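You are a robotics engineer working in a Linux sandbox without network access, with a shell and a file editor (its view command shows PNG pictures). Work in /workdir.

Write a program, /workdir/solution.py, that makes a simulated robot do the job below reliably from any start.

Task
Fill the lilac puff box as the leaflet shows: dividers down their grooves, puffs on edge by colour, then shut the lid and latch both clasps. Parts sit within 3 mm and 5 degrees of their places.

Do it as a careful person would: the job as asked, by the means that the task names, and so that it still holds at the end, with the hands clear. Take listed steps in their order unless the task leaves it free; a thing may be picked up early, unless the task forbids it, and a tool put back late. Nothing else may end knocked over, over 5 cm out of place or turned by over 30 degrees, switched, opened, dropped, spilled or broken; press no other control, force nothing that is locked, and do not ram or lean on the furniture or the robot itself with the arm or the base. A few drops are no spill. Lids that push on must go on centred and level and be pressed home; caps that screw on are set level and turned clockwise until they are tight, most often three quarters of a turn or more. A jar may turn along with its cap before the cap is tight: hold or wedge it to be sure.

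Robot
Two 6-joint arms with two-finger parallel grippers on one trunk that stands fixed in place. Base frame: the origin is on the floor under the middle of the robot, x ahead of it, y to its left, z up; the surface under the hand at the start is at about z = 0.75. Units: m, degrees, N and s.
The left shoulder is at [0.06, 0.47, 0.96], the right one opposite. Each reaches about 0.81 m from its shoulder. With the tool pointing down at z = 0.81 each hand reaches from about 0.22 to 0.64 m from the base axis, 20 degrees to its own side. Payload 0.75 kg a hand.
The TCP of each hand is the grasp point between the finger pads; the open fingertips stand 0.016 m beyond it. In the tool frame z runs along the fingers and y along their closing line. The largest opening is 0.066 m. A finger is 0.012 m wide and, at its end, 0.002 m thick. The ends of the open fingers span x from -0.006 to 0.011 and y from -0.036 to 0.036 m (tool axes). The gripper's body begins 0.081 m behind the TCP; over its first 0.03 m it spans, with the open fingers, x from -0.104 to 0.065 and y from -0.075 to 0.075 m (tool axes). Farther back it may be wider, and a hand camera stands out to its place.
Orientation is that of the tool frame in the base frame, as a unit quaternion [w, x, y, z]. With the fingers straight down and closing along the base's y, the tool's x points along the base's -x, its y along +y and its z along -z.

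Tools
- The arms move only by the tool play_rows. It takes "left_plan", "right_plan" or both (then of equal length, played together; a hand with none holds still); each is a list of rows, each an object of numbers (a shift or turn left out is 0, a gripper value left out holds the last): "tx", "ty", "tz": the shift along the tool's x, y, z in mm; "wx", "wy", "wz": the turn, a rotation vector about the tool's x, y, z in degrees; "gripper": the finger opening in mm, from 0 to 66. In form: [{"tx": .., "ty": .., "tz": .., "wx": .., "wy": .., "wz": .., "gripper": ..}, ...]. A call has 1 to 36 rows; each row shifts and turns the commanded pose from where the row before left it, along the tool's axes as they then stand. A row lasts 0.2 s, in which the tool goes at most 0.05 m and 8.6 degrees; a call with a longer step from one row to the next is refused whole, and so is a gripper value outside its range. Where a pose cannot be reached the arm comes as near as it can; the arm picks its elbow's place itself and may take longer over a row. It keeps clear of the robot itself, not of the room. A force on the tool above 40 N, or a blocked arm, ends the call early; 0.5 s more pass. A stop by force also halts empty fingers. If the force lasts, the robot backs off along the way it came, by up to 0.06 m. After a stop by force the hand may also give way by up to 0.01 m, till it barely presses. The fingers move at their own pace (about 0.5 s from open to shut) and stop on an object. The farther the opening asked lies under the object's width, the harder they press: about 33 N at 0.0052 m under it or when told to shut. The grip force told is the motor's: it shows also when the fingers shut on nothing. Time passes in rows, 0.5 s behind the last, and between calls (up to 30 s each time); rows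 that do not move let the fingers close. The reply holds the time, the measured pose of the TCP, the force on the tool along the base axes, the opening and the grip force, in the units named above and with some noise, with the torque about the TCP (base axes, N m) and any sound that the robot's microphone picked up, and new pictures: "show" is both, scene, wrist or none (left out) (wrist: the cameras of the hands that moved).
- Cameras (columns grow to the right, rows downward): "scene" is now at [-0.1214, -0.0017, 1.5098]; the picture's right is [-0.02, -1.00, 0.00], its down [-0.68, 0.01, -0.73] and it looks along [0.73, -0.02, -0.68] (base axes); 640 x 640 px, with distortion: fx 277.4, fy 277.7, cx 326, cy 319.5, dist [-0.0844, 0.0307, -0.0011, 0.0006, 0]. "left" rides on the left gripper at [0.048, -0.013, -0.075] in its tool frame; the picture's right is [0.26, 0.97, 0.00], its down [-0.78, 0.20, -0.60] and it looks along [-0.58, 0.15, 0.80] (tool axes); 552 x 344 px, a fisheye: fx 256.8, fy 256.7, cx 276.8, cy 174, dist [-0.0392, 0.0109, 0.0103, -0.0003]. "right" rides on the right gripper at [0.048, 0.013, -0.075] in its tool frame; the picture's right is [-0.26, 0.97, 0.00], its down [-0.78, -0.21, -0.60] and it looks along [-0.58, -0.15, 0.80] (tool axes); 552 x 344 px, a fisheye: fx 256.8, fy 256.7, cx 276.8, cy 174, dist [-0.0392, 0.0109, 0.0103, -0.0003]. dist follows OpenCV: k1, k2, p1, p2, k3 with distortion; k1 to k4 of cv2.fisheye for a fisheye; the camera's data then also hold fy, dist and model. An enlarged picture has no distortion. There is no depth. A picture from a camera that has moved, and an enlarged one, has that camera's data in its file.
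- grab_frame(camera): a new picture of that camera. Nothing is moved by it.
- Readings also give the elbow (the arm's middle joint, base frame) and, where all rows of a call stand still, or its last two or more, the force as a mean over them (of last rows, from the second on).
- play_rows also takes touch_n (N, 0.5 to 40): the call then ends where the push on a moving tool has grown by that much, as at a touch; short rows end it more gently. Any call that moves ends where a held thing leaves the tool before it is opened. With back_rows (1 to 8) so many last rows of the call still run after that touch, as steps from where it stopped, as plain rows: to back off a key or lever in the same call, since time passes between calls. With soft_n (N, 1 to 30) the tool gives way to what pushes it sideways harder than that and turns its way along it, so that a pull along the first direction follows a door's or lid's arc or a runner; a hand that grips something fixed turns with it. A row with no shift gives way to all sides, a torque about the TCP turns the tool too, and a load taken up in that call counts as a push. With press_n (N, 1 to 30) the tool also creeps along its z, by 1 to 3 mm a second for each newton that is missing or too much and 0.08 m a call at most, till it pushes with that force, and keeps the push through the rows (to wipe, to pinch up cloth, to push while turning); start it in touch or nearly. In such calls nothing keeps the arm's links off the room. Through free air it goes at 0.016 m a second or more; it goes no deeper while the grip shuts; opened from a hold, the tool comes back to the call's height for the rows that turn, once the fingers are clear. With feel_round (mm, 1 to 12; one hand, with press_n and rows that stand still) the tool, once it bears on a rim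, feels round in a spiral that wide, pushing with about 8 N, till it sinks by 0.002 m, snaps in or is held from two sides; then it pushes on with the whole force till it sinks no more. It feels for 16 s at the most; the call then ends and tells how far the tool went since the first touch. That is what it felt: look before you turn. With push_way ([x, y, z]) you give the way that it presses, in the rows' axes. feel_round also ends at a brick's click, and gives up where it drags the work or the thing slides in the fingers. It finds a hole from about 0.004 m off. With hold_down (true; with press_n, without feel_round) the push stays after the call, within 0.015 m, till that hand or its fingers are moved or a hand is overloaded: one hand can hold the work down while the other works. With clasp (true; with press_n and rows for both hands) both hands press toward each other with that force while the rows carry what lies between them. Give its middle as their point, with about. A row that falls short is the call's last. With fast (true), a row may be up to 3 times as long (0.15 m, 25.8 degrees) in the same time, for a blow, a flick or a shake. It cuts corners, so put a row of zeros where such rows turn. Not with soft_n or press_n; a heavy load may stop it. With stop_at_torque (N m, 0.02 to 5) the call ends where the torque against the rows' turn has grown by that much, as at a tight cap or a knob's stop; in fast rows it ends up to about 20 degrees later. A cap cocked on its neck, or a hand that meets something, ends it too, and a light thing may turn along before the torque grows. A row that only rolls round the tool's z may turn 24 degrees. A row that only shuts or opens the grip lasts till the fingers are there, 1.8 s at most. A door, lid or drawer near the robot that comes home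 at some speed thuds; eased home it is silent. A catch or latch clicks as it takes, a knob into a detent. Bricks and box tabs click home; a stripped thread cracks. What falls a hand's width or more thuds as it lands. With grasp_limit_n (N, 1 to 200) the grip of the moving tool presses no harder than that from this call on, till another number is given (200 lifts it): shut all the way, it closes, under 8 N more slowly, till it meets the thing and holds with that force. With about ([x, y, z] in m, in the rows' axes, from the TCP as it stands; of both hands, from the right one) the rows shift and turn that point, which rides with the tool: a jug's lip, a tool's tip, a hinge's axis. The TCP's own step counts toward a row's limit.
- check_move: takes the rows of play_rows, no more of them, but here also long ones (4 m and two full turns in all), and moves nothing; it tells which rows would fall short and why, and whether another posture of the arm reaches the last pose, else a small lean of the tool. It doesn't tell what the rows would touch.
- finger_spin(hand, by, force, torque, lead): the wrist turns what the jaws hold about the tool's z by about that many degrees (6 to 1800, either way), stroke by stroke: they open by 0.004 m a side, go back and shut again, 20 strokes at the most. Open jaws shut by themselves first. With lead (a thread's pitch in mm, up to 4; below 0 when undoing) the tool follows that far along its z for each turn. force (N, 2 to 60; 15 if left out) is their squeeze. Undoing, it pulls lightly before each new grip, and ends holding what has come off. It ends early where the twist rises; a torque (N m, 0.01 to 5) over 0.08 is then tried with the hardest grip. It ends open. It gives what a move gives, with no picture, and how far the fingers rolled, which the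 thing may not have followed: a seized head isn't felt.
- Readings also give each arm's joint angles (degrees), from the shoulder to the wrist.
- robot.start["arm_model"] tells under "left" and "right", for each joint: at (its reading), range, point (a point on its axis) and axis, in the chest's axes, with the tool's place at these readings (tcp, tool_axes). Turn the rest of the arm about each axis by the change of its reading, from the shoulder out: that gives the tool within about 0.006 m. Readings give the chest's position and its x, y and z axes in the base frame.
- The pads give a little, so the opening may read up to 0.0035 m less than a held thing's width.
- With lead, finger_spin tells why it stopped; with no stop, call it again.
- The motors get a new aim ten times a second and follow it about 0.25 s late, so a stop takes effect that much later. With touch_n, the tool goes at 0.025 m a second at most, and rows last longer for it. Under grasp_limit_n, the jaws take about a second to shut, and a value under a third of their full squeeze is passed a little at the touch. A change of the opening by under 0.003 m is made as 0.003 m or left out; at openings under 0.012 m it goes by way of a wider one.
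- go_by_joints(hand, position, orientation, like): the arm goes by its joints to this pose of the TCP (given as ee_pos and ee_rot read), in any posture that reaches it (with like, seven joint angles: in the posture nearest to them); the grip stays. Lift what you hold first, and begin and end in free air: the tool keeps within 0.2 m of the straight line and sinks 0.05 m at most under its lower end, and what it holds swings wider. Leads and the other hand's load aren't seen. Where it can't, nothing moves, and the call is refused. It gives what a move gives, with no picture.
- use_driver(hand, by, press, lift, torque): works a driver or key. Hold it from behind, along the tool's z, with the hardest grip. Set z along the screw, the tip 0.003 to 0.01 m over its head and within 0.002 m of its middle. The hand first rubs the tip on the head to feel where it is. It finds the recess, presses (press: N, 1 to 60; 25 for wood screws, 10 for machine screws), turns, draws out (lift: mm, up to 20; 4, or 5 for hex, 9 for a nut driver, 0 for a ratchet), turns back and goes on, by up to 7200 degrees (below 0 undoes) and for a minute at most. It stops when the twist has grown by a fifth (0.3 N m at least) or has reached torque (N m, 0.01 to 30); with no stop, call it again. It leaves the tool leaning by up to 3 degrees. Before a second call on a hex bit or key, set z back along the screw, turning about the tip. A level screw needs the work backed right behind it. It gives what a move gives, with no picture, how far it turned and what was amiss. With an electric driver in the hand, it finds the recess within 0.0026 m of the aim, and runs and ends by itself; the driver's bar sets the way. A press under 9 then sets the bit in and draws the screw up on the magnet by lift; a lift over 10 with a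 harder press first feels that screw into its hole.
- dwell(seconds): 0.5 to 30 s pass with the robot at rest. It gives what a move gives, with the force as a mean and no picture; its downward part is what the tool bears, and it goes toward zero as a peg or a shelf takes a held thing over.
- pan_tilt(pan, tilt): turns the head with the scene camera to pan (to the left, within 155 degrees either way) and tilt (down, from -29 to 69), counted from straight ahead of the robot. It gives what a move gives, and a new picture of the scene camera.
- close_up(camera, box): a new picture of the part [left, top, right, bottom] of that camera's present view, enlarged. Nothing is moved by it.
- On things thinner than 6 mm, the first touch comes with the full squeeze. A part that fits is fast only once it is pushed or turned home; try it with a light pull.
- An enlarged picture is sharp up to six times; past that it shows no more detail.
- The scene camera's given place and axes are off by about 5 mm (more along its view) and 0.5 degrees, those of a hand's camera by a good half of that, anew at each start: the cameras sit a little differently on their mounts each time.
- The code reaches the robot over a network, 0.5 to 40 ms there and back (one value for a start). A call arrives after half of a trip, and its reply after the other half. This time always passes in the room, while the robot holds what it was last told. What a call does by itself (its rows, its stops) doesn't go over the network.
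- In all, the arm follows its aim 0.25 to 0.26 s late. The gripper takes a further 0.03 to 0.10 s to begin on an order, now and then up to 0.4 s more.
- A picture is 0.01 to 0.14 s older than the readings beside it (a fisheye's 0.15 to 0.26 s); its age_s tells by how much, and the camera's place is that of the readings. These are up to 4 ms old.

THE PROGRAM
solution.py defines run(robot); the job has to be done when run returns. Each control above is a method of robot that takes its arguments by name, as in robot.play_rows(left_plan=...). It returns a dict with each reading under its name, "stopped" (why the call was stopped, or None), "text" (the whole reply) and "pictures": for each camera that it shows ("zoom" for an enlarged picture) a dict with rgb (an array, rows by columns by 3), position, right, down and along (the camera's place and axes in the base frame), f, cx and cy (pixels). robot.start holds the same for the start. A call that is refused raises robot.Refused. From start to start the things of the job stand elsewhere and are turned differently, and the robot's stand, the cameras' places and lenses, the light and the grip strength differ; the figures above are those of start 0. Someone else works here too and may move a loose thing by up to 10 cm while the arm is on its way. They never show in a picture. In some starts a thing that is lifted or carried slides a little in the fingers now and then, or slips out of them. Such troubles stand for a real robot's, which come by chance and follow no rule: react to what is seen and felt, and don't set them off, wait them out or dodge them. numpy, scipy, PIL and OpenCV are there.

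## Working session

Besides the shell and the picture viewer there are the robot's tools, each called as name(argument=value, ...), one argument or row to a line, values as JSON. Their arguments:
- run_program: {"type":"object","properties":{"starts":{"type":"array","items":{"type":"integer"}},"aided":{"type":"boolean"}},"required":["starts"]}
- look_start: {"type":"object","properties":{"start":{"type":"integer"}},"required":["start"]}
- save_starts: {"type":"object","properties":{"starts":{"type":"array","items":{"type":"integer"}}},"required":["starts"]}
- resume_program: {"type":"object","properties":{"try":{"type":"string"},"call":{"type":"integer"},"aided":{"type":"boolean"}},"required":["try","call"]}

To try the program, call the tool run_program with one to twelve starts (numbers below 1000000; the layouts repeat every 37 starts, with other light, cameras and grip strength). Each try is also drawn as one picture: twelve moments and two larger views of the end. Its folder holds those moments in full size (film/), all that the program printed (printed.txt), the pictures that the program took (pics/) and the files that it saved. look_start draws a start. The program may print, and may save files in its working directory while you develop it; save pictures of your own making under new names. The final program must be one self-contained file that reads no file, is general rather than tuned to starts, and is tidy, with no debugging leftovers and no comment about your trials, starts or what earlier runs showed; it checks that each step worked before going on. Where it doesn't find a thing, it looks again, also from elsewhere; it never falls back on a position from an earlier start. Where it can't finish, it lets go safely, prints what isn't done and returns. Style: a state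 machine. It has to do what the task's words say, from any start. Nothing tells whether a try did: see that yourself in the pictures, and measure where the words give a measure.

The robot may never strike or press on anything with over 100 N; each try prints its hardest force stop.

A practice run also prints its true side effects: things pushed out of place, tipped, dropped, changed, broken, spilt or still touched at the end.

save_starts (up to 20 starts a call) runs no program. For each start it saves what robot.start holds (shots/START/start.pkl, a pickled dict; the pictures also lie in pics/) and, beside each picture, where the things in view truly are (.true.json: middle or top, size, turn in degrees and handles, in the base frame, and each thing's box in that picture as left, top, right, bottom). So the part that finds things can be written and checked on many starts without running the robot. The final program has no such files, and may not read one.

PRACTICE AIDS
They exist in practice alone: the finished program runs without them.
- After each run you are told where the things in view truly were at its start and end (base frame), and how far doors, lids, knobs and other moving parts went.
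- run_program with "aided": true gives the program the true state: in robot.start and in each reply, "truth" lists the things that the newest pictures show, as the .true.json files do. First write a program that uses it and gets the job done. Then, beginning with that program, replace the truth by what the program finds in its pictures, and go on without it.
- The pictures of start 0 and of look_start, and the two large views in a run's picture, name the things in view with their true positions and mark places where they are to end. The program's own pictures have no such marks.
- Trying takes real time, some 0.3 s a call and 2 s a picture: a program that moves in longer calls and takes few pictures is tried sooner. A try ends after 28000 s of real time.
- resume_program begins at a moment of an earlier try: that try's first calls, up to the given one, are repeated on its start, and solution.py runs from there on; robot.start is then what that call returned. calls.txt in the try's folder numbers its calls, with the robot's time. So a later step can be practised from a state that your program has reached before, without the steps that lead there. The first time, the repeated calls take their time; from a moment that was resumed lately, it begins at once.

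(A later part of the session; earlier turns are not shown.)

run_program(
  starts=[425,433,434,435,416,415,421,412,442,408,410,424],
  aided=true,
)

```text
start 425: the program ran to its end; ended at 992 s after 743 calls; force stops 0; side effects: none; picture: runs/060_start425/film.png
truly, at the start (base frame, m): lilac puff box middle [0.318, 0.045, 0.779], turned -64.0 degrees; divider middle [0.359, 0.423, 0.785], turned -68.0 degrees; divider middle [0.373, 0.388, 0.785], turned -68.0 degrees; divider middle [0.388, 0.353, 0.785], turned -68.0 degrees; divider middle [0.402, 0.318, 0.785], turned -68.0 degrees; divider middle [0.416, 0.282, 0.785], turned -68.0 degrees; brown cushion puff middle [0.368, -0.183, 0.785], turned -15.0 degrees; brown cushion puff middle [0.405, -0.355, 0.785], turned -15.0 degrees; purple cushion puff middle [0.264, -0.263, 0.785], turned -15.0 degrees; purple cushion puff middle [0.432, -0.254, 0.785], turned -15.0 degrees; pink cushion puff middle [0.328, -0.334, 0.785], turned -15.0 degrees; pink cushion puff middle [0.291, -0.162, 0.785], turned -15.0 degrees; yellow cushion puff middle [0.355, -0.233, 0.785], turned -15.0 degrees; yellow cushion puff middle [0.418, -0.304, 0.785], turned -15.0 degrees; green cushion puff middle [0.277, -0.213, 0.785], turned -15.0 degrees; green cushion puff middle [0.341, -0.284, 0.785], turned -15.0 degrees
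truly, at the end (base frame, m): lilac puff box middle [0.325, 0.076, 0.779], turned -61.0 degrees; divider middle [0.284, 0.153, 0.781], turned -61.0 degrees; divider middle [0.305, 0.115, 0.781], turned -61.0 degrees; divider middle [0.327, 0.077, 0.781], turned -61.0 degrees; divider middle [0.349, 0.038, 0.781], turned -61.0 degrees; divider middle [0.37, 0.001, 0.781], turned -61.0 degrees; brown cushion puff middle [0.272, 0.163, 0.781], turned 31.0 degrees; brown cushion puff middle [0.264, 0.178, 0.781], turned 31.0 degrees; purple cushion puff middle [0.287, 0.139, 0.781], turned 30.0 degrees; purple cushion puff middle [0.294, 0.124, 0.781], turned 32.0 degrees; pink cushion puff middle [0.317, 0.086, 0.781], turned 30.0 degrees; pink cushion puff middle [0.309, 0.102, 0.781], turned 31.0 degrees; yellow cushion puff middle [0.331, 0.064, 0.781], turned 30.0 degrees; yellow cushion puff middle [0.339, 0.049, 0.781], turned 30.0 degrees; green cushion puff middle [0.351, 0.025, 0.781], turned 29.0 degrees; green cushion puff middle [0.361, 0.01, 0.781], turned 30.0 degrees
Done: the box is filled, shut and latched.
Done score: n 15 worst P3 5.4 P1 5.4 P0 4.9 yaw 2

start 433: the program ran to its end; ended at 874 s after 630 calls; force stops 0; side effects: none; picture: runs/060_start433/film.png
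truly, at the start (base frame, m): lilac puff box middle [0.352, -0.03, 0.779], turned -76.0 degrees; divider middle [0.432, 0.37, 0.785], turned -88.0 degrees; divider middle [0.433, 0.332, 0.785], turned -88.0 degrees; divider middle [0.434, 0.294, 0.785], turned -88.0 degrees; divider middle [0.435, 0.256, 0.785], turned -88.0 degrees; divider middle [0.436, 0.218, 0.785], turned -88.0 degrees; brown cushion puff middle [0.353, -0.267, 0.785], turned 21.0 degrees; brown cushion puff middle [0.483, -0.385, 0.785], turned 21.0 degrees; purple cushion puff middle [0.315, -0.393, 0.785], turned 21.0 degrees; purple cushion puff middle [0.446, -0.287, 0.785], turned 21.0 degrees; pink cushion puff middle [0.408, -0.413, 0.785], turned 21.0 degrees; pink cushion puff middle [0.278, -0.295, 0.785], turned 21.0 degrees; yellow cushion puff middle [0.371, -0.316, 0.785], turned 21.0 degrees; yellow cushion puff middle [0.465, -0.336, 0.785], turned 21.0 degrees; green cushion puff middle [0.297, -0.344, 0.785], turned 21.0 degrees; green cushion puff middle [0.39, -0.364, 0.785], turned 21.0 degrees
truly, at the end (base frame, m): lilac puff box middle [0.357, -0.006, 0.779], turned -72.0 degrees; divider middle [0.332, 0.078, 0.781], turned -72.0 degrees; divider middle [0.346, 0.036, 0.781], turned -72.0 degrees; divider middle [0.359, -0.005, 0.781], turned -72.0 degrees; divider middle [0.373, -0.047, 0.781], turned -72.0 degrees; divider middle [0.387, -0.088, 0.781], turned -72.0 degrees; brown cushion puff middle [0.32, 0.108, 0.781], turned 18.0 degrees; brown cushion puff middle [0.325, 0.092, 0.781], turned 19.0 degrees; purple cushion puff middle [0.334, 0.066, 0.781], turned 19.0 degrees; purple cushion puff middle [0.339, 0.049, 0.781], turned 18.0 degrees; pink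 cushion puff middle [0.354, 0.007, 0.781], turned 19.0 degrees; pink cushion puff middle [0.348, 0.023, 0.781], turned 19.0 degrees; yellow cushion puff middle [0.362, -0.018, 0.781], turned 19.0 degrees; yellow cushion puff middle [0.368, -0.035, 0.781], turned 19.0 degrees; green cushion puff middle [0.376, -0.061, 0.781], turned 19.0 degrees; green cushion puff middle [0.382, -0.077, 0.781], turned 19.0 degrees
Trouble: the brown puff has left the fingers
Done: the box is filled, shut and latched.
Done score: n 15 worst P1 2.7 P3 2.2 P0 2.0 yaw 1

start 434: the program ran to its end; ended at 1185 s after 851 calls; force stops 0; side effects: none; picture: runs/060_start434/film.png
truly, at the start (base frame, m): lilac puff box middle [0.479, 0.048, 0.779], turned -67.0 degrees; divider middle [0.508, 0.426, 0.785], turned -96.0 degrees; divider middle [0.503, 0.388, 0.785], turned -96.0 degrees; divider middle [0.499, 0.351, 0.785], turned -96.0 degrees; divider middle [0.495, 0.313, 0.785], turned -96.0 degrees; divider middle [0.491, 0.275, 0.785], turned -96.0 degrees; brown cushion puff middle [0.461, -0.193, 0.785], turned -9.0 degrees; brown cushion puff middle [0.515, -0.359, 0.785], turned -9.0 degrees; purple cushion puff middle [0.365, -0.283, 0.785], turned -9.0 degrees; purple cushion puff middle [0.532, -0.257, 0.785], turned -9.0 degrees; pink cushion puff middle [0.436, -0.347, 0.785], turned -9.0 degrees; pink cushion puff middle [0.382, -0.18, 0.785], turned -9.0 degrees; yellow cushion puff middle [0.453, -0.244, 0.785], turned -9.0 degrees; yellow cushion puff middle [0.523, -0.308, 0.785], turned -9.0 degrees; green cushion puff middle [0.374, -0.232, 0.785], turned -9.0 degrees; green cushion puff middle [0.444, -0.296, 0.785], turned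 -9.0 degrees
truly, at the end (base frame, m): lilac puff box middle [0.501, 0.041, 0.779], turned -74.0 degrees; divider middle [0.479, 0.125, 0.781], turned -74.0 degrees; divider middle [0.49, 0.083, 0.781], turned -74.0 degrees; divider middle [0.503, 0.041, 0.781], turned -74.0 degrees; divider middle [0.516, -0.001, 0.781], turned -74.0 degrees; divider middle [0.528, -0.042, 0.781], turned -74.0 degrees; brown cushion puff middle [0.47, 0.138, 0.781], turned 16.0 degrees; brown cushion puff middle [0.466, 0.153, 0.781], turned 16.0 degrees; purple cushion puff middle [0.484, 0.096, 0.781], turned 16.0 degrees; purple cushion puff middle [0.477, 0.113, 0.781], turned 16.0 degrees; pink cushion puff middle [0.492, 0.07, 0.781], turned 17.0 degrees; pink cushion puff middle [0.497, 0.053, 0.781], turned 16.0 degrees; yellow cushion puff middle [0.505, 0.028, 0.781], turned 16.0 degrees; yellow cushion puff middle [0.511, 0.011, 0.781], turned 17.0 degrees; green cushion puff middle [0.518, -0.014, 0.781], turned 16.0 degrees; green cushion puff middle [0.522, -0.032, 0.781], turned 17.0 degrees
Done: the box is filled, shut and latched.
Done score: n 15 worst P2 4.8 P1 4.3 P0 4.0 yaw 1

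start 435: the program ran to its end; ended at 1467 s after 1007 calls; force stops 0; side effects: none; picture: runs/060_start435/film.png
truly, at the start (base frame, m): lilac puff box middle [0.46, 0.022, 0.779], turned -68.0 degrees; divider middle [0.493, 0.379, 0.785], turned -123.0 degrees; divider middle [0.472, 0.348, 0.785], turned -123.0 degrees; divider middle [0.451, 0.316, 0.785], turned -123.0 degrees; divider middle [0.43, 0.284, 0.785], turned -123.0 degrees; divider middle [0.409, 0.253, 0.785], turned -123.0 degrees; brown cushion puff middle [0.469, -0.204, 0.785], turned -9.0 degrees; brown cushion puff middle [0.522, -0.371, 0.785], turned -9.0 degrees; purple cushion puff middle [0.373, -0.293, 0.785], turned -9.0 degrees; purple cushion puff middle [0.539, -0.268, 0.785], turned -9.0 degrees; pink cushion puff middle [0.444, -0.358, 0.785], turned -9.0 degrees; pink cushion puff middle [0.39, -0.191, 0.785], turned -9.0 degrees; yellow cushion puff middle [0.46, -0.255, 0.785], turned -9.0 degrees; yellow cushion puff middle [0.531, -0.319, 0.785], turned -9.0 degrees; green cushion puff middle [0.381, -0.242, 0.785], turned -9.0 degrees; green cushion puff middle [0.452, -0.306, 0.785], turned -9.0 degrees
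truly, at the end (base frame, m): lilac puff box middle [0.476, 0.01, 0.779], turned -73.0 degrees; divider middle [0.452, 0.094, 0.781], turned -73.0 degrees; divider middle [0.478, 0.01, 0.781], turned -73.0 degrees; divider middle [0.465, 0.052, 0.781], turned -73.0 degrees; divider middle [0.491, -0.031, 0.781], turned -73.0 degrees; divider middle [0.504, -0.073, 0.781], turned -73.0 degrees; brown cushion puff middle [0.439, 0.122, 0.781], turned 17.0 degrees; brown cushion puff middle [0.447, 0.106, 0.781], turned 15.0 degrees; purple cushion puff middle [0.459, 0.065, 0.781], turned 17.0 degrees; purple cushion puff middle [0.454, 0.082, 0.781], turned 17.0 degrees; pink cushion puff middle [0.474, 0.024, 0.781], turned 18.0 degrees; pink cushion puff middle [0.468, 0.041, 0.781], turned 17.0 degrees; yellow cushion puff middle [0.481, -0.004, 0.781], turned 18.0 degrees; yellow cushion puff middle [0.486, -0.02, 0.781], turned 17.0 degrees; green cushion puff middle [0.496, -0.046, 0.781], turned 17.0 degrees; green cushion puff middle [0.5, -0.061, 0.781], turned 17.0 degrees
Done: the box is filled, shut and latched.
Done score: n 15 worst P0 4.1 P8 2.1 P6 2.1 yaw 2

start 416: the program ran to its end; ended at 1195 s after 843 calls; force stops 0; side effects: none; picture: runs/060_start416/film.png
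truly, at the start (base frame, m): lilac puff box middle [0.45, -0.009, 0.779], turned -71.0 degrees; divider middle [0.53, 0.383, 0.785], turned -118.0 degrees; divider middle [0.512, 0.349, 0.785], turned -118.0 degrees; divider middle [0.495, 0.316, 0.785], turned -118.0 degrees; divider middle [0.477, 0.282, 0.785], turned -118.0 degrees; divider middle [0.459, 0.248, 0.785], turned -118.0 degrees; brown cushion puff middle [0.436, -0.238, 0.785], turned 7.0 degrees; brown cushion puff middle [0.535, -0.383, 0.785], turned 7.0 degrees; purple cushion puff middle [0.369, -0.351, 0.785], turned 7.0 degrees; purple cushion puff middle [0.522, -0.28, 0.785], turned 7.0 degrees; pink cushion puff middle [0.455, -0.393, 0.785], turned 7.0 degrees; pink cushion puff middle [0.357, -0.248, 0.785], turned 7.0 degrees; yellow cushion puff middle [0.442, -0.29, 0.785], turned 7.0 degrees; yellow cushion puff middle [0.528, -0.332, 0.785], turned 7.0 degrees; green cushion puff middle [0.363, -0.3, 0.785], turned 7.0 degrees; green cushion puff middle [0.449, -0.342, 0.785], turned 7.0 degrees
truly, at the end (base frame, m): lilac puff box middle [0.449, 0.013, 0.779], turned -67.0 degrees; divider middle [0.417, 0.094, 0.781], turned -67.0 degrees; divider middle [0.434, 0.054, 0.781], turned -67.0 degrees; divider middle [0.451, 0.014, 0.781], turned -67.0 degrees; divider middle [0.468, -0.027, 0.781], turned -67.0 degrees; divider middle [0.485, -0.067, 0.781], turned -67.0 degrees; brown cushion puff middle [0.407, 0.107, 0.781], turned 24.0 degrees; brown cushion puff middle [0.4, 0.123, 0.781], turned 24.0 degrees; purple cushion puff middle [0.425, 0.066, 0.781], turned 24.0 degrees; purple cushion puff middle [0.419, 0.084, 0.781], turned 24.0 degrees; pink cushion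 puff middle [0.445, 0.024, 0.781], turned 24.0 degrees; pink cushion puff middle [0.437, 0.04, 0.781], turned 25.0 degrees; yellow cushion puff middle [0.455, 0.001, 0.781], turned 24.0 degrees; yellow cushion puff middle [0.462, -0.016, 0.781], turned 24.0 degrees; green cushion puff middle [0.473, -0.039, 0.781], turned 23.0 degrees; green cushion puff middle [0.48, -0.057, 0.781], turned 23.0 degrees
Done: the box is filled, shut and latched.
Done score: n 15 worst P0 4.8 P1 4.6 P3 3.8 yaw 2

start 415: the program ran to its end; ended at 1105 s after 790 calls; force stops 0; side effects: none; picture: runs/060_start415/film.png
truly, at the start (base frame, m): lilac puff box middle [0.377, 0.058, 0.779], turned -78.0 degrees; divider middle [0.372, 0.454, 0.785], turned -114.0 degrees; divider middle [0.357, 0.419, 0.785], turned -114.0 degrees; divider middle [0.341, 0.385, 0.785], turned -114.0 degrees; divider middle [0.326, 0.35, 0.785], turned -114.0 degrees; divider middle [0.311, 0.315, 0.785], turned -114.0 degrees; brown cushion puff middle [0.341, -0.198, 0.785], turned 3.0 degrees; brown cushion puff middle [0.429, -0.35, 0.785], turned 3.0 degrees; purple cushion puff middle [0.266, -0.305, 0.785], turned 3.0 degrees; purple cushion puff middle [0.424, -0.246, 0.785], turned 3.0 degrees; pink cushion puff middle [0.349, -0.353, 0.785], turned 3.0 degrees; pink cushion puff middle [0.261, -0.202, 0.785], turned 3.0 degrees; yellow cushion puff middle [0.344, -0.25, 0.785], turned 3.0 degrees; yellow cushion puff middle [0.426, -0.298, 0.785], turned 3.0 degrees; green cushion puff middle [0.264, -0.253, 0.785], turned 3.0 degrees; green cushion puff middle [0.346, -0.302, 0.785], turned 3.0 degrees
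truly, at the end (base frame, m): lilac puff box middle [0.387, 0.087, 0.779], turned -72.0 degrees; divider middle [0.362, 0.171, 0.781], turned -72.0 degrees; divider middle [0.376, 0.129, 0.781], turned -72.0 degrees; divider middle [0.39, 0.087, 0.781], turned -72.0 degrees; divider middle [0.403, 0.046, 0.781], turned -72.0 degrees; divider middle [0.416, 0.004, 0.781], turned -72.0 degrees; brown cushion puff middle [0.356, 0.182, 0.781], turned 18.0 degrees; brown cushion puff middle [0.351, 0.198, 0.781], turned 18.0 degrees; purple cushion puff middle [0.369, 0.141, 0.781], turned 18.0 degrees; purple cushion puff middle [0.364, 0.158, 0.781], turned 18.0 degrees; pink cushion puff middle [0.377, 0.116, 0.781], turned 18.0 degrees; pink cushion puff middle [0.384, 0.1, 0.781], turned 18.0 degrees; yellow cushion puff middle [0.391, 0.076, 0.781], turned 20.0 degrees; yellow cushion puff middle [0.397, 0.057, 0.781], turned 18.0 degrees; green cushion puff middle [0.406, 0.031, 0.781], turned 18.0 degrees; green cushion puff middle [0.411, 0.016, 0.781], turned 18.0 degrees
Done: the box is filled, shut and latched.
Done score: n 15 worst P0 3.0 P4 2.8 P3 2.7 yaw 2

start 421: the program ran to its end; ended at 1791 s after 1199 calls; force stops 0; side effects: none; picture: runs/060_start421/film.png
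truly, at the start (base frame, m): lilac puff box middle [0.491, 0.094, 0.779], turned -77.0 degrees; divider middle [0.484, 0.466, 0.785], turned -64.0 degrees; divider middle [0.501, 0.432, 0.785], turned -64.0 degrees; divider middle [0.518, 0.398, 0.785], turned -64.0 degrees; divider middle [0.535, 0.364, 0.785], turned -64.0 degrees; divider middle [0.551, 0.33, 0.785], turned -64.0 degrees; brown cushion puff middle [0.425, -0.115, 0.785], turned 4.0 degrees; brown cushion puff middle [0.516, -0.265, 0.785], turned 4.0 degrees; purple cushion puff middle [0.353, -0.224, 0.785], turned 4.0 degrees; purple cushion puff middle [0.509, -0.161, 0.785], turned 4.0 degrees; pink cushion puff middle [0.436, -0.271, 0.785], turned 4.0 degrees; pink cushion puff middle [0.345, -0.121, 0.785], turned 4.0 degrees; yellow cushion puff middle [0.429, -0.167, 0.785], turned 4.0 degrees; yellow cushion puff middle [0.512, -0.213, 0.785], turned 4.0 degrees; green cushion puff middle [0.349, -0.172, 0.785], turned 4.0 degrees; green cushion puff middle [0.432, -0.219, 0.785], turned 4.0 degrees
truly, at the end (base frame, m): lilac puff box middle [0.51, 0.092, 0.779], turned -81.0 degrees; divider middle [0.498, 0.179, 0.781], turned -81.0 degrees; divider middle [0.505, 0.135, 0.781], turned -81.0 degrees; divider middle [0.512, 0.092, 0.781], turned -81.0 degrees; divider middle [0.519, 0.05, 0.781], turned -81.0 degrees; divider middle [0.527, 0.006, 0.781], turned -81.0 degrees; brown cushion puff middle [0.495, 0.193, 0.781], turned 9.0 degrees; brown cushion puff middle [0.493, 0.211, 0.781], turned 9.0 degrees; purple cushion puff middle [0.502, 0.149, 0.781], turned 9.0 degrees; purple cushion puff middle [0.5, 0.167, 0.781], turned 9.0 degrees; pink cushion puff middle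 [0.506, 0.123, 0.781], turned 9.0 degrees; pink cushion puff middle [0.51, 0.103, 0.781], turned 8.0 degrees; yellow cushion puff middle [0.517, 0.062, 0.781], turned 9.0 degrees; yellow cushion puff middle [0.514, 0.08, 0.781], turned 9.0 degrees; green cushion puff middle [0.52, 0.035, 0.781], turned -172.0 degrees; green cushion puff middle [0.522, 0.018, 0.781], turned 9.0 degrees
Trouble: the pink puff has left the fingers
Done: the box is filled, shut and latched.
Done score: n 15 worst P9 2.5 P5 2.4 P8 1.8 yaw 1

start 412: the program ran to its end; ended at 1126 s after 802 calls; force stops 0; side effects: none; picture: runs/060_start412/film.png
truly, at the start (base frame, m): lilac puff box middle [0.463, 0.121, 0.779], turned -76.0 degrees; divider middle [0.437, 0.494, 0.785], turned -71.0 degrees; divider middle [0.45, 0.459, 0.785], turned -71.0 degrees; divider middle [0.462, 0.423, 0.785], turned -71.0 degrees; divider middle [0.475, 0.387, 0.785], turned -71.0 degrees; divider middle [0.488, 0.351, 0.785], turned -71.0 degrees; brown cushion puff middle [0.385, -0.106, 0.785], turned 13.0 degrees; brown cushion puff middle [0.498, -0.239, 0.785], turned 13.0 degrees; purple cushion puff middle [0.331, -0.225, 0.785], turned 13.0 degrees; purple cushion puff middle [0.475, -0.138, 0.785], turned 13.0 degrees; pink cushion puff middle [0.42, -0.258, 0.785], turned 13.0 degrees; pink cushion puff middle [0.307, -0.124, 0.785], turned 13.0 degrees; yellow cushion puff middle [0.397, -0.156, 0.785], turned 13.0 degrees; yellow cushion puff middle [0.487, -0.189, 0.785], turned 13.0 degrees; green cushion puff middle [0.319, -0.175, 0.785], turned 13.0 degrees; green cushion puff middle [0.409, -0.207, 0.785], turned 13.0 degrees
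truly, at the end (base frame, m): lilac puff box middle [0.486, 0.111, 0.779], turned -77.0 degrees; divider middle [0.468, 0.196, 0.781], turned -77.0 degrees; divider middle [0.479, 0.154, 0.781], turned -77.0 degrees; divider middle [0.488, 0.111, 0.781], turned -77.0 degrees; divider middle [0.499, 0.069, 0.781], turned -77.0 degrees; divider middle [0.509, 0.026, 0.781], turned -77.0 degrees; brown cushion puff middle [0.465, 0.21, 0.781], turned 13.0 degrees; brown cushion puff middle [0.462, 0.226, 0.781], turned 12.0 degrees; purple cushion puff middle [0.475, 0.168, 0.781], turned 13.0 degrees; purple cushion puff middle [0.472, 0.185, 0.781], turned 13.0 degrees; pink cushion puff middle [0.483, 0.141, 0.781], turned 13.0 degrees; pink cushion puff middle [0.486, 0.124, 0.781], turned 13.0 degrees; yellow cushion puff middle [0.494, 0.081, 0.781], turned 12.0 degrees; yellow cushion puff middle [0.49, 0.098, 0.781], turned 13.0 degrees; green cushion puff middle [0.503, 0.037, 0.781], turned 11.0 degrees; green cushion puff middle [0.5, 0.054, 0.781], turned 12.0 degrees
Done: the box is filled, shut and latched.
Done score: n 15 worst P9 3.1 P8 2.3 P4 2.0 yaw 2

start 442: the program ran to its end; ended at 949 s after 682 calls; force stops 0; side effects: none; picture: runs/060_start442/film.png
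truly, at the start (base frame, m): lilac puff box middle [0.411, -0.036, 0.779], turned -89.0 degrees; divider middle [0.441, 0.333, 0.785], turned -127.0 degrees; divider middle [0.418, 0.303, 0.785], turned -127.0 degrees; divider middle [0.395, 0.272, 0.785], turned -127.0 degrees; divider middle [0.373, 0.242, 0.785], turned -127.0 degrees; divider middle [0.35, 0.212, 0.785], turned -127.0 degrees; brown cushion puff middle [0.344, -0.244, 0.785], turned 3.0 degrees; brown cushion puff middle [0.431, -0.396, 0.785], turned 3.0 degrees; purple cushion puff middle [0.268, -0.351, 0.785], turned 3.0 degrees; purple cushion puff middle [0.426, -0.292, 0.785], turned 3.0 degrees; pink cushion puff middle [0.351, -0.4, 0.785], turned 3.0 degrees; pink cushion puff middle [0.264, -0.247, 0.785], turned 3.0 degrees; yellow cushion puff middle [0.346, -0.296, 0.785], turned 3.0 degrees; yellow cushion puff middle [0.428, -0.344, 0.785], turned 3.0 degrees; green cushion puff middle [0.266, -0.299, 0.785], turned 3.0 degrees; green cushion puff middle [0.348, -0.348, 0.785], turned 3.0 degrees
truly, at the end (base frame, m): lilac puff box middle [0.426, -0.051, 0.779], turned -94.0 degrees; divider middle [0.436, 0.036, 0.781], turned -94.0 degrees; divider middle [0.432, -0.007, 0.781], turned -94.0 degrees; divider middle [0.429, -0.051, 0.781], turned -95.0 degrees; divider middle [0.425, -0.095, 0.781], turned -94.0 degrees; divider middle [0.421, -0.138, 0.781], turned -94.0 degrees; brown cushion puff middle [0.432, 0.05, 0.781], turned -5.0 degrees; brown cushion puff middle [0.434, 0.066, 0.781], turned -5.0 degrees; purple cushion puff middle [0.431, 0.024, 0.781], turned -5.0 degrees; purple cushion puff middle [0.429, 0.006, 0.781], turned -4.0 degrees; pink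 cushion puff middle [0.426, -0.037, 0.781], turned -4.0 degrees; pink cushion puff middle [0.428, -0.021, 0.781], turned -5.0 degrees; yellow cushion puff middle [0.424, -0.065, 0.781], turned -4.0 degrees; yellow cushion puff middle [0.425, -0.082, 0.781], turned -5.0 degrees; green cushion puff middle [0.422, -0.108, 0.781], turned -5.0 degrees; green cushion puff middle [0.421, -0.126, 0.781], turned -4.0 degrees
Done: the box is filled, shut and latched.
Done score: n 15 worst P1 4.8 P0 4.5 P3 4.1 yaw 1

start 408: the program ran to its end; ended at 2173 s after 1458 calls; force stops 0; side effects: none; picture: runs/060_start408/film.png
truly, at the start (base frame, m): lilac puff box middle [0.455, 0.049, 0.779], turned -87.0 degrees; divider middle [0.386, 0.462, 0.785], turned -63.0 degrees; divider middle [0.403, 0.428, 0.785], turned -63.0 degrees; divider middle [0.42, 0.394, 0.785], turned -63.0 degrees; divider middle [0.437, 0.361, 0.785], turned -63.0 degrees; divider middle [0.455, 0.327, 0.785], turned -63.0 degrees; brown cushion puff middle [0.408, -0.179, 0.785], turned 5.0 degrees; brown cushion puff middle [0.501, -0.327, 0.785], turned 5.0 degrees; purple cushion puff middle [0.337, -0.289, 0.785], turned 5.0 degrees; purple cushion puff middle [0.492, -0.224, 0.785], turned 5.0 degrees; pink cushion puff middle [0.421, -0.334, 0.785], turned 5.0 degrees; pink cushion puff middle [0.328, -0.186, 0.785], turned 5.0 degrees; yellow cushion puff middle [0.412, -0.231, 0.785], turned 5.0 degrees; yellow cushion puff middle [0.496, -0.276, 0.785], turned 5.0 degrees; green cushion puff middle [0.333, -0.237, 0.785], turned 5.0 degrees; green cushion puff middle [0.417, -0.282, 0.785], turned 5.0 degrees
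truly, at the end (base frame, m): lilac puff box middle [0.466, 0.05, 0.779], turned -92.0 degrees; divider middle [0.472, 0.137, 0.781], turned -92.0 degrees; divider middle [0.47, 0.093, 0.781], turned -92.0 degrees; divider middle [0.469, 0.05, 0.781], turned -92.0 degrees; divider middle [0.467, 0.006, 0.781], turned -92.0 degrees; divider middle [0.466, -0.038, 0.781], turned -92.0 degrees; brown cushion puff middle [0.467, 0.15, 0.781], turned -2.0 degrees; brown cushion puff middle [0.468, 0.169, 0.781], turned -2.0 degrees; purple cushion puff middle [0.465, 0.108, 0.781], turned -2.0 degrees; purple cushion puff middle [0.468, 0.125, 0.781], turned -2.0 degrees; pink cushion puff middle [0.466, 0.082, 0.781], turned -2.0 degrees; pink cushion puff middle [0.466, 0.063, 0.781], turned 178.0 degrees; yellow cushion puff middle [0.464, 0.036, 0.781], turned -3.0 degrees; yellow cushion puff middle [0.464, 0.018, 0.781], turned 178.0 degrees; green cushion puff middle [0.463, -0.007, 0.781], turned -1.0 degrees; green cushion puff middle [0.462, -0.026, 0.781], turned 0.0 degrees
Trouble: the blue puff has left the fingers
Trouble: the left arm was stopped: stopped in row 2 (left hand): the held thing left the tool; the commanded pose is now the measured one
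Done: the box is filled, shut and latched.
Done score: n 15 worst P3 5.4 P1 4.9 P0 4.4 yaw 2

start 410: the program ran to its end; ended at 1443 s after 996 calls; force stops 0; side effects: none; picture: runs/060_start410/film.png
truly, at the start (base frame, m): lilac puff box middle [0.416, 0.036, 0.779], turned -102.0 degrees; divider middle [0.476, 0.408, 0.785], turned -83.0 degrees; divider middle [0.48, 0.37, 0.785], turned -83.0 degrees; divider middle [0.485, 0.332, 0.785], turned -83.0 degrees; divider middle [0.49, 0.295, 0.785], turned -83.0 degrees; divider middle [0.495, 0.257, 0.785], turned -83.0 degrees; brown cushion puff middle [0.417, -0.184, 0.785], turned -15.0 degrees; brown cushion puff middle [0.455, -0.356, 0.785], turned -15.0 degrees; purple cushion puff middle [0.314, -0.265, 0.785], turned -15.0 degrees; purple cushion puff middle [0.481, -0.255, 0.785], turned -15.0 degrees; pink cushion puff middle [0.378, -0.335, 0.785], turned -15.0 degrees; pink cushion puff middle [0.34, -0.164, 0.785], turned -15.0 degrees; yellow cushion puff middle [0.404, -0.235, 0.785], turned -15.0 degrees; yellow cushion puff middle [0.468, -0.305, 0.785], turned -15.0 degrees; green cushion puff middle [0.327, -0.214, 0.785], turned -15.0 degrees; green cushion puff middle [0.391, -0.285, 0.785], turned -15.0 degrees
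truly, at the end (base frame, m): lilac puff box middle [0.425, 0.015, 0.779], turned -106.0 degrees; divider middle [0.453, 0.098, 0.781], turned -106.0 degrees; divider middle [0.44, 0.056, 0.781], turned -106.0 degrees; divider middle [0.428, 0.014, 0.781], turned -106.0 degrees; divider middle [0.415, -0.028, 0.781], turned -106.0 degrees; divider middle [0.403, -0.069, 0.781], turned -106.0 degrees; brown cushion puff middle [0.452, 0.114, 0.781], turned -17.0 degrees; brown cushion puff middle [0.458, 0.13, 0.781], turned -17.0 degrees; purple cushion puff middle [0.441, 0.07, 0.781], turned -16.0 degrees; purple cushion puff middle [0.445, 0.088, 0.781], turned -17.0 degrees; pink cushion puff middle [0.434, 0.044, 0.781], turned -17.0 degrees; pink cushion puff middle [0.429, 0.028, 0.781], turned -17.0 degrees; yellow cushion puff middle [0.421, 0.003, 0.781], turned -17.0 degrees; yellow cushion puff middle [0.415, -0.014, 0.781], turned -16.0 degrees; green cushion puff middle [0.404, -0.056, 0.781], turned 163.0 degrees; green cushion puff middle [0.409, -0.039, 0.781], turned 164.0 degrees
Done: the box is filled, shut and latched.
Done score: n 15 worst P1 5.1 P2 4.2 P0 3.8 yaw 1

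start 424: the program ran to its end; ended at 1725 s after 1227 calls; force stops 0; side effects: none; picture: runs/060_start424/film.png
truly, at the start (base frame, m): lilac puff box middle [0.432, 0.078, 0.779], turned -89.0 degrees; divider middle [0.503, 0.449, 0.785], turned -82.0 degrees; divider middle [0.508, 0.411, 0.785], turned -82.0 degrees; divider middle [0.514, 0.374, 0.785], turned -82.0 degrees; divider middle [0.519, 0.336, 0.785], turned -82.0 degrees; divider middle [0.524, 0.298, 0.785], turned -82.0 degrees; brown cushion puff middle [0.509, -0.133, 0.785], turned 6.0 degrees; brown cushion puff middle [0.604, -0.28, 0.785], turned 6.0 degrees; purple cushion puff middle [0.44, -0.245, 0.785], turned 6.0 degrees; purple cushion puff middle [0.594, -0.177, 0.785], turned 6.0 degrees; pink cushion puff middle [0.524, -0.288, 0.785], turned 6.0 degrees; pink cushion puff middle [0.429, -0.141, 0.785], turned 6.0 degrees; yellow cushion puff middle [0.514, -0.185, 0.785], turned 6.0 degrees; yellow cushion puff middle [0.599, -0.228, 0.785], turned 6.0 degrees; green cushion puff middle [0.434, -0.193, 0.785], turned 6.0 degrees; green cushion puff middle [0.519, -0.237, 0.785], turned 6.0 degrees
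truly, at the end (base frame, m): lilac puff box middle [0.451, 0.064, 0.779], turned -94.0 degrees; divider middle [0.459, 0.152, 0.781], turned -94.0 degrees; divider middle [0.456, 0.108, 0.781], turned -94.0 degrees; divider middle [0.453, 0.064, 0.781], turned -94.0 degrees; divider middle [0.45, 0.021, 0.781], turned -94.0 degrees; divider middle [0.448, -0.023, 0.781], turned -94.0 degrees; brown cushion puff middle [0.459, 0.165, 0.781], turned -4.0 degrees; brown cushion puff middle [0.46, 0.182, 0.781], turned -4.0 degrees; purple cushion puff middle [0.457, 0.12, 0.781], turned 176.0 degrees; purple cushion puff middle [0.456, 0.139, 0.781], turned -4.0 degrees; pink cushion puff middle [0.455, 0.095, 0.781], turned -4.0 degrees; pink cushion puff middle [0.454, 0.077, 0.781], turned -4.0 degrees; yellow cushion puff middle [0.45, 0.032, 0.781], turned -4.0 degrees; yellow cushion puff middle [0.451, 0.05, 0.781], turned -5.0 degrees; green cushion puff middle [0.448, 0.008, 0.781], turned 177.0 degrees; green cushion puff middle [0.446, -0.011, 0.781], turned -4.0 degrees
Trouble: the purple puff has left the fingers
Trouble: the box is not where it was
Done: the box is filled, shut and latched.
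Done score: n 15 worst P9 2.4 P2 1.9 P7 1.8 yaw 1
```

```bash
cd /workdir && python t73.py 060 2>&1 | head -80
```

```text
060/408 0 l 10 box  12  -7 dP  -2.5 drift   12  -8 click 63/3 63/3 62/7 62/6 62/9 62/10 62/13 62/15 62/16 61/19 61/18 61/18 60/24 z 50.2
060/408 1 r 10 box  12   6 dP  -2.2 drift   11  10 click 63/3 62/4 62/3 62/6 62/10 62/9 61/12 61/15 60/16 z 50.3
060/410 0 l 10 box  10  -6 dP  -2.7 drift   13  -4 click 62/2 61/3 61/5 61/8 61/10 61/10 61/13 61/16 61/16 61/16 60/20 60/20 z 50.
060/410 1 r 10 box   7   1 dP  -1.1 drift    4   4 click 63/2 63/4 62/4 62/8 62/10 62/11 62/13 61/15 61/15 61/16 61/20 61/20 60/27 z 50.8
060/412 0 l 10 box  14  -7 dP   0.4 drift   13  -9 click 63/3 62/4 62/4 62/7 62/8 61/13 61/13 61/16 61/15 61/18 z 49.6
060/412 1 r 10 box  11   9 dP  -1.1 drift    9   5 click 63/2 62/4 62/5 61/6 61/9 61/12 61/12 60/15 z 50.4
060/415 0 l 10 box   6   1 dP  -1.5 drift    4  -5 click 63/3 62/4 62/4 62/7 62/10 62/11 61/14 61/15 61/16 61/15 60/20 60/20 60/27 z 50.3
060/415 1 r 10 box  10   9 dP  -0.7 drift   13   8 click 63/2 62/2 62/6 62/7 62/10 62/10 61/13 61/16 61/15 61/16 61/20 61/20 60/27 z 50.5
060/416 0 l 10 box   7   0 dP  -1.0 drift    3  -4 click 63/2 63/6 62/5 62/6 62/8 61/13 61/12 61/15 61/16 61/18 z 49.9
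060/416 1 r 10 box  10   6 dP  -0.7 drift   14   4 click 62/0 60/3 60/3 60/7 60/10 60/10 60/12 59/15 z 49.5
060/421 0 l 10 box  14  -9 dP   0.0 drift   12 -10 click 63/3 62/3 61/5 61/8 61/8 61/11 61/13 61/15 61/15 61/15 60/21 60/21 60/27 z 49.4
060/421 1 r 10 box  11   8 dP  -0.7 drift   10   5 click 62/2 62/2 61/4 61/8 61/8 61/11 61/12 61/15 61/15 61/15 60/21 z 51.3
060/424 0 l 10 box  11  -6 dP  -0.4 drift   14  -8 click 63/2 62/4 62/5 62/7 61/9 61/12 61/12 61/15 61/15 61/20 z 50.
060/424 1 r 10 box  11   4 dP  -0.4 drift   10   8 click 63/2 62/5 62/6 61/7 61/10 61/11 61/11 60/16 60/16 60/20 z 51.4
060/425 0 r 20 box   9  13 dP  -4.8 drift   12   9 click 63/2 63/3 62/6 62/6 62/8 62/13 62/13 62/16 62/16 61/19 61/19 61/18 60/24 z 50.8
060/425 1 r 10 box   7   7 dP  -0.1 drift   14   6 click 63/3 62/4 62/3 62/6 62/8 62/13 62/13 61/16 61/16 61/19 61/19 61/19 60/24 z 50.1
060/433 0 l 10 box   7   2 dP  -1.5 drift    2  -4 click 63/3 64/5 63/4 63/8 62/8 62/11 61/12 61/16 z 50.2
060/433 1 r 10 box   8   6 dP  -1.1 drift   14   6 click 62/1 61/3 61/6 61/6 60/9 60/12 60/12 60/15 60/16 z 49.6
060/434 0 l 10 box  11  -3 dP  -2.7 drift    7  -9 click 63/2 63/3 62/5 62/6 61/8 61/13 z 50.
060/434 1 r 10 box   9   4 dP  -0.4 drift   15   4 click 63/1 62/3 62/3 62/6 62/9 61/13 61/12 61/15 60/17 z 49.4
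060/435 0 l 10 box   9  -3 dP  -1.4 drift    6  -7 click 62/2 63/3 62/6 62/7 62/9 62/12 62/14 62/14 62/14 61/18 61/24 61/24 61/24 61/24 60/24 z 50.8
060/435 1 r 10 box   8   6 dP   0.0 drift   12   4 click 62/0 62/5 62/5 61/7 61/9 61/12 61/13 61/14 61/13 60/19 z 50.1
060/442 0 l 10 box  10  -7 dP  -2.3 drift   11  -9 click 63/3 62/3 62/6 61/5 61/9 61/9 61/12 60/15 60/16 z 49.8
060/442 1 r 10 box  11   6 dP  -0.9 drift   10   8 click 63/4 63/3 62/13 62/6 62/11 62/10 62/14 61/16 60/17 z 50.6
```

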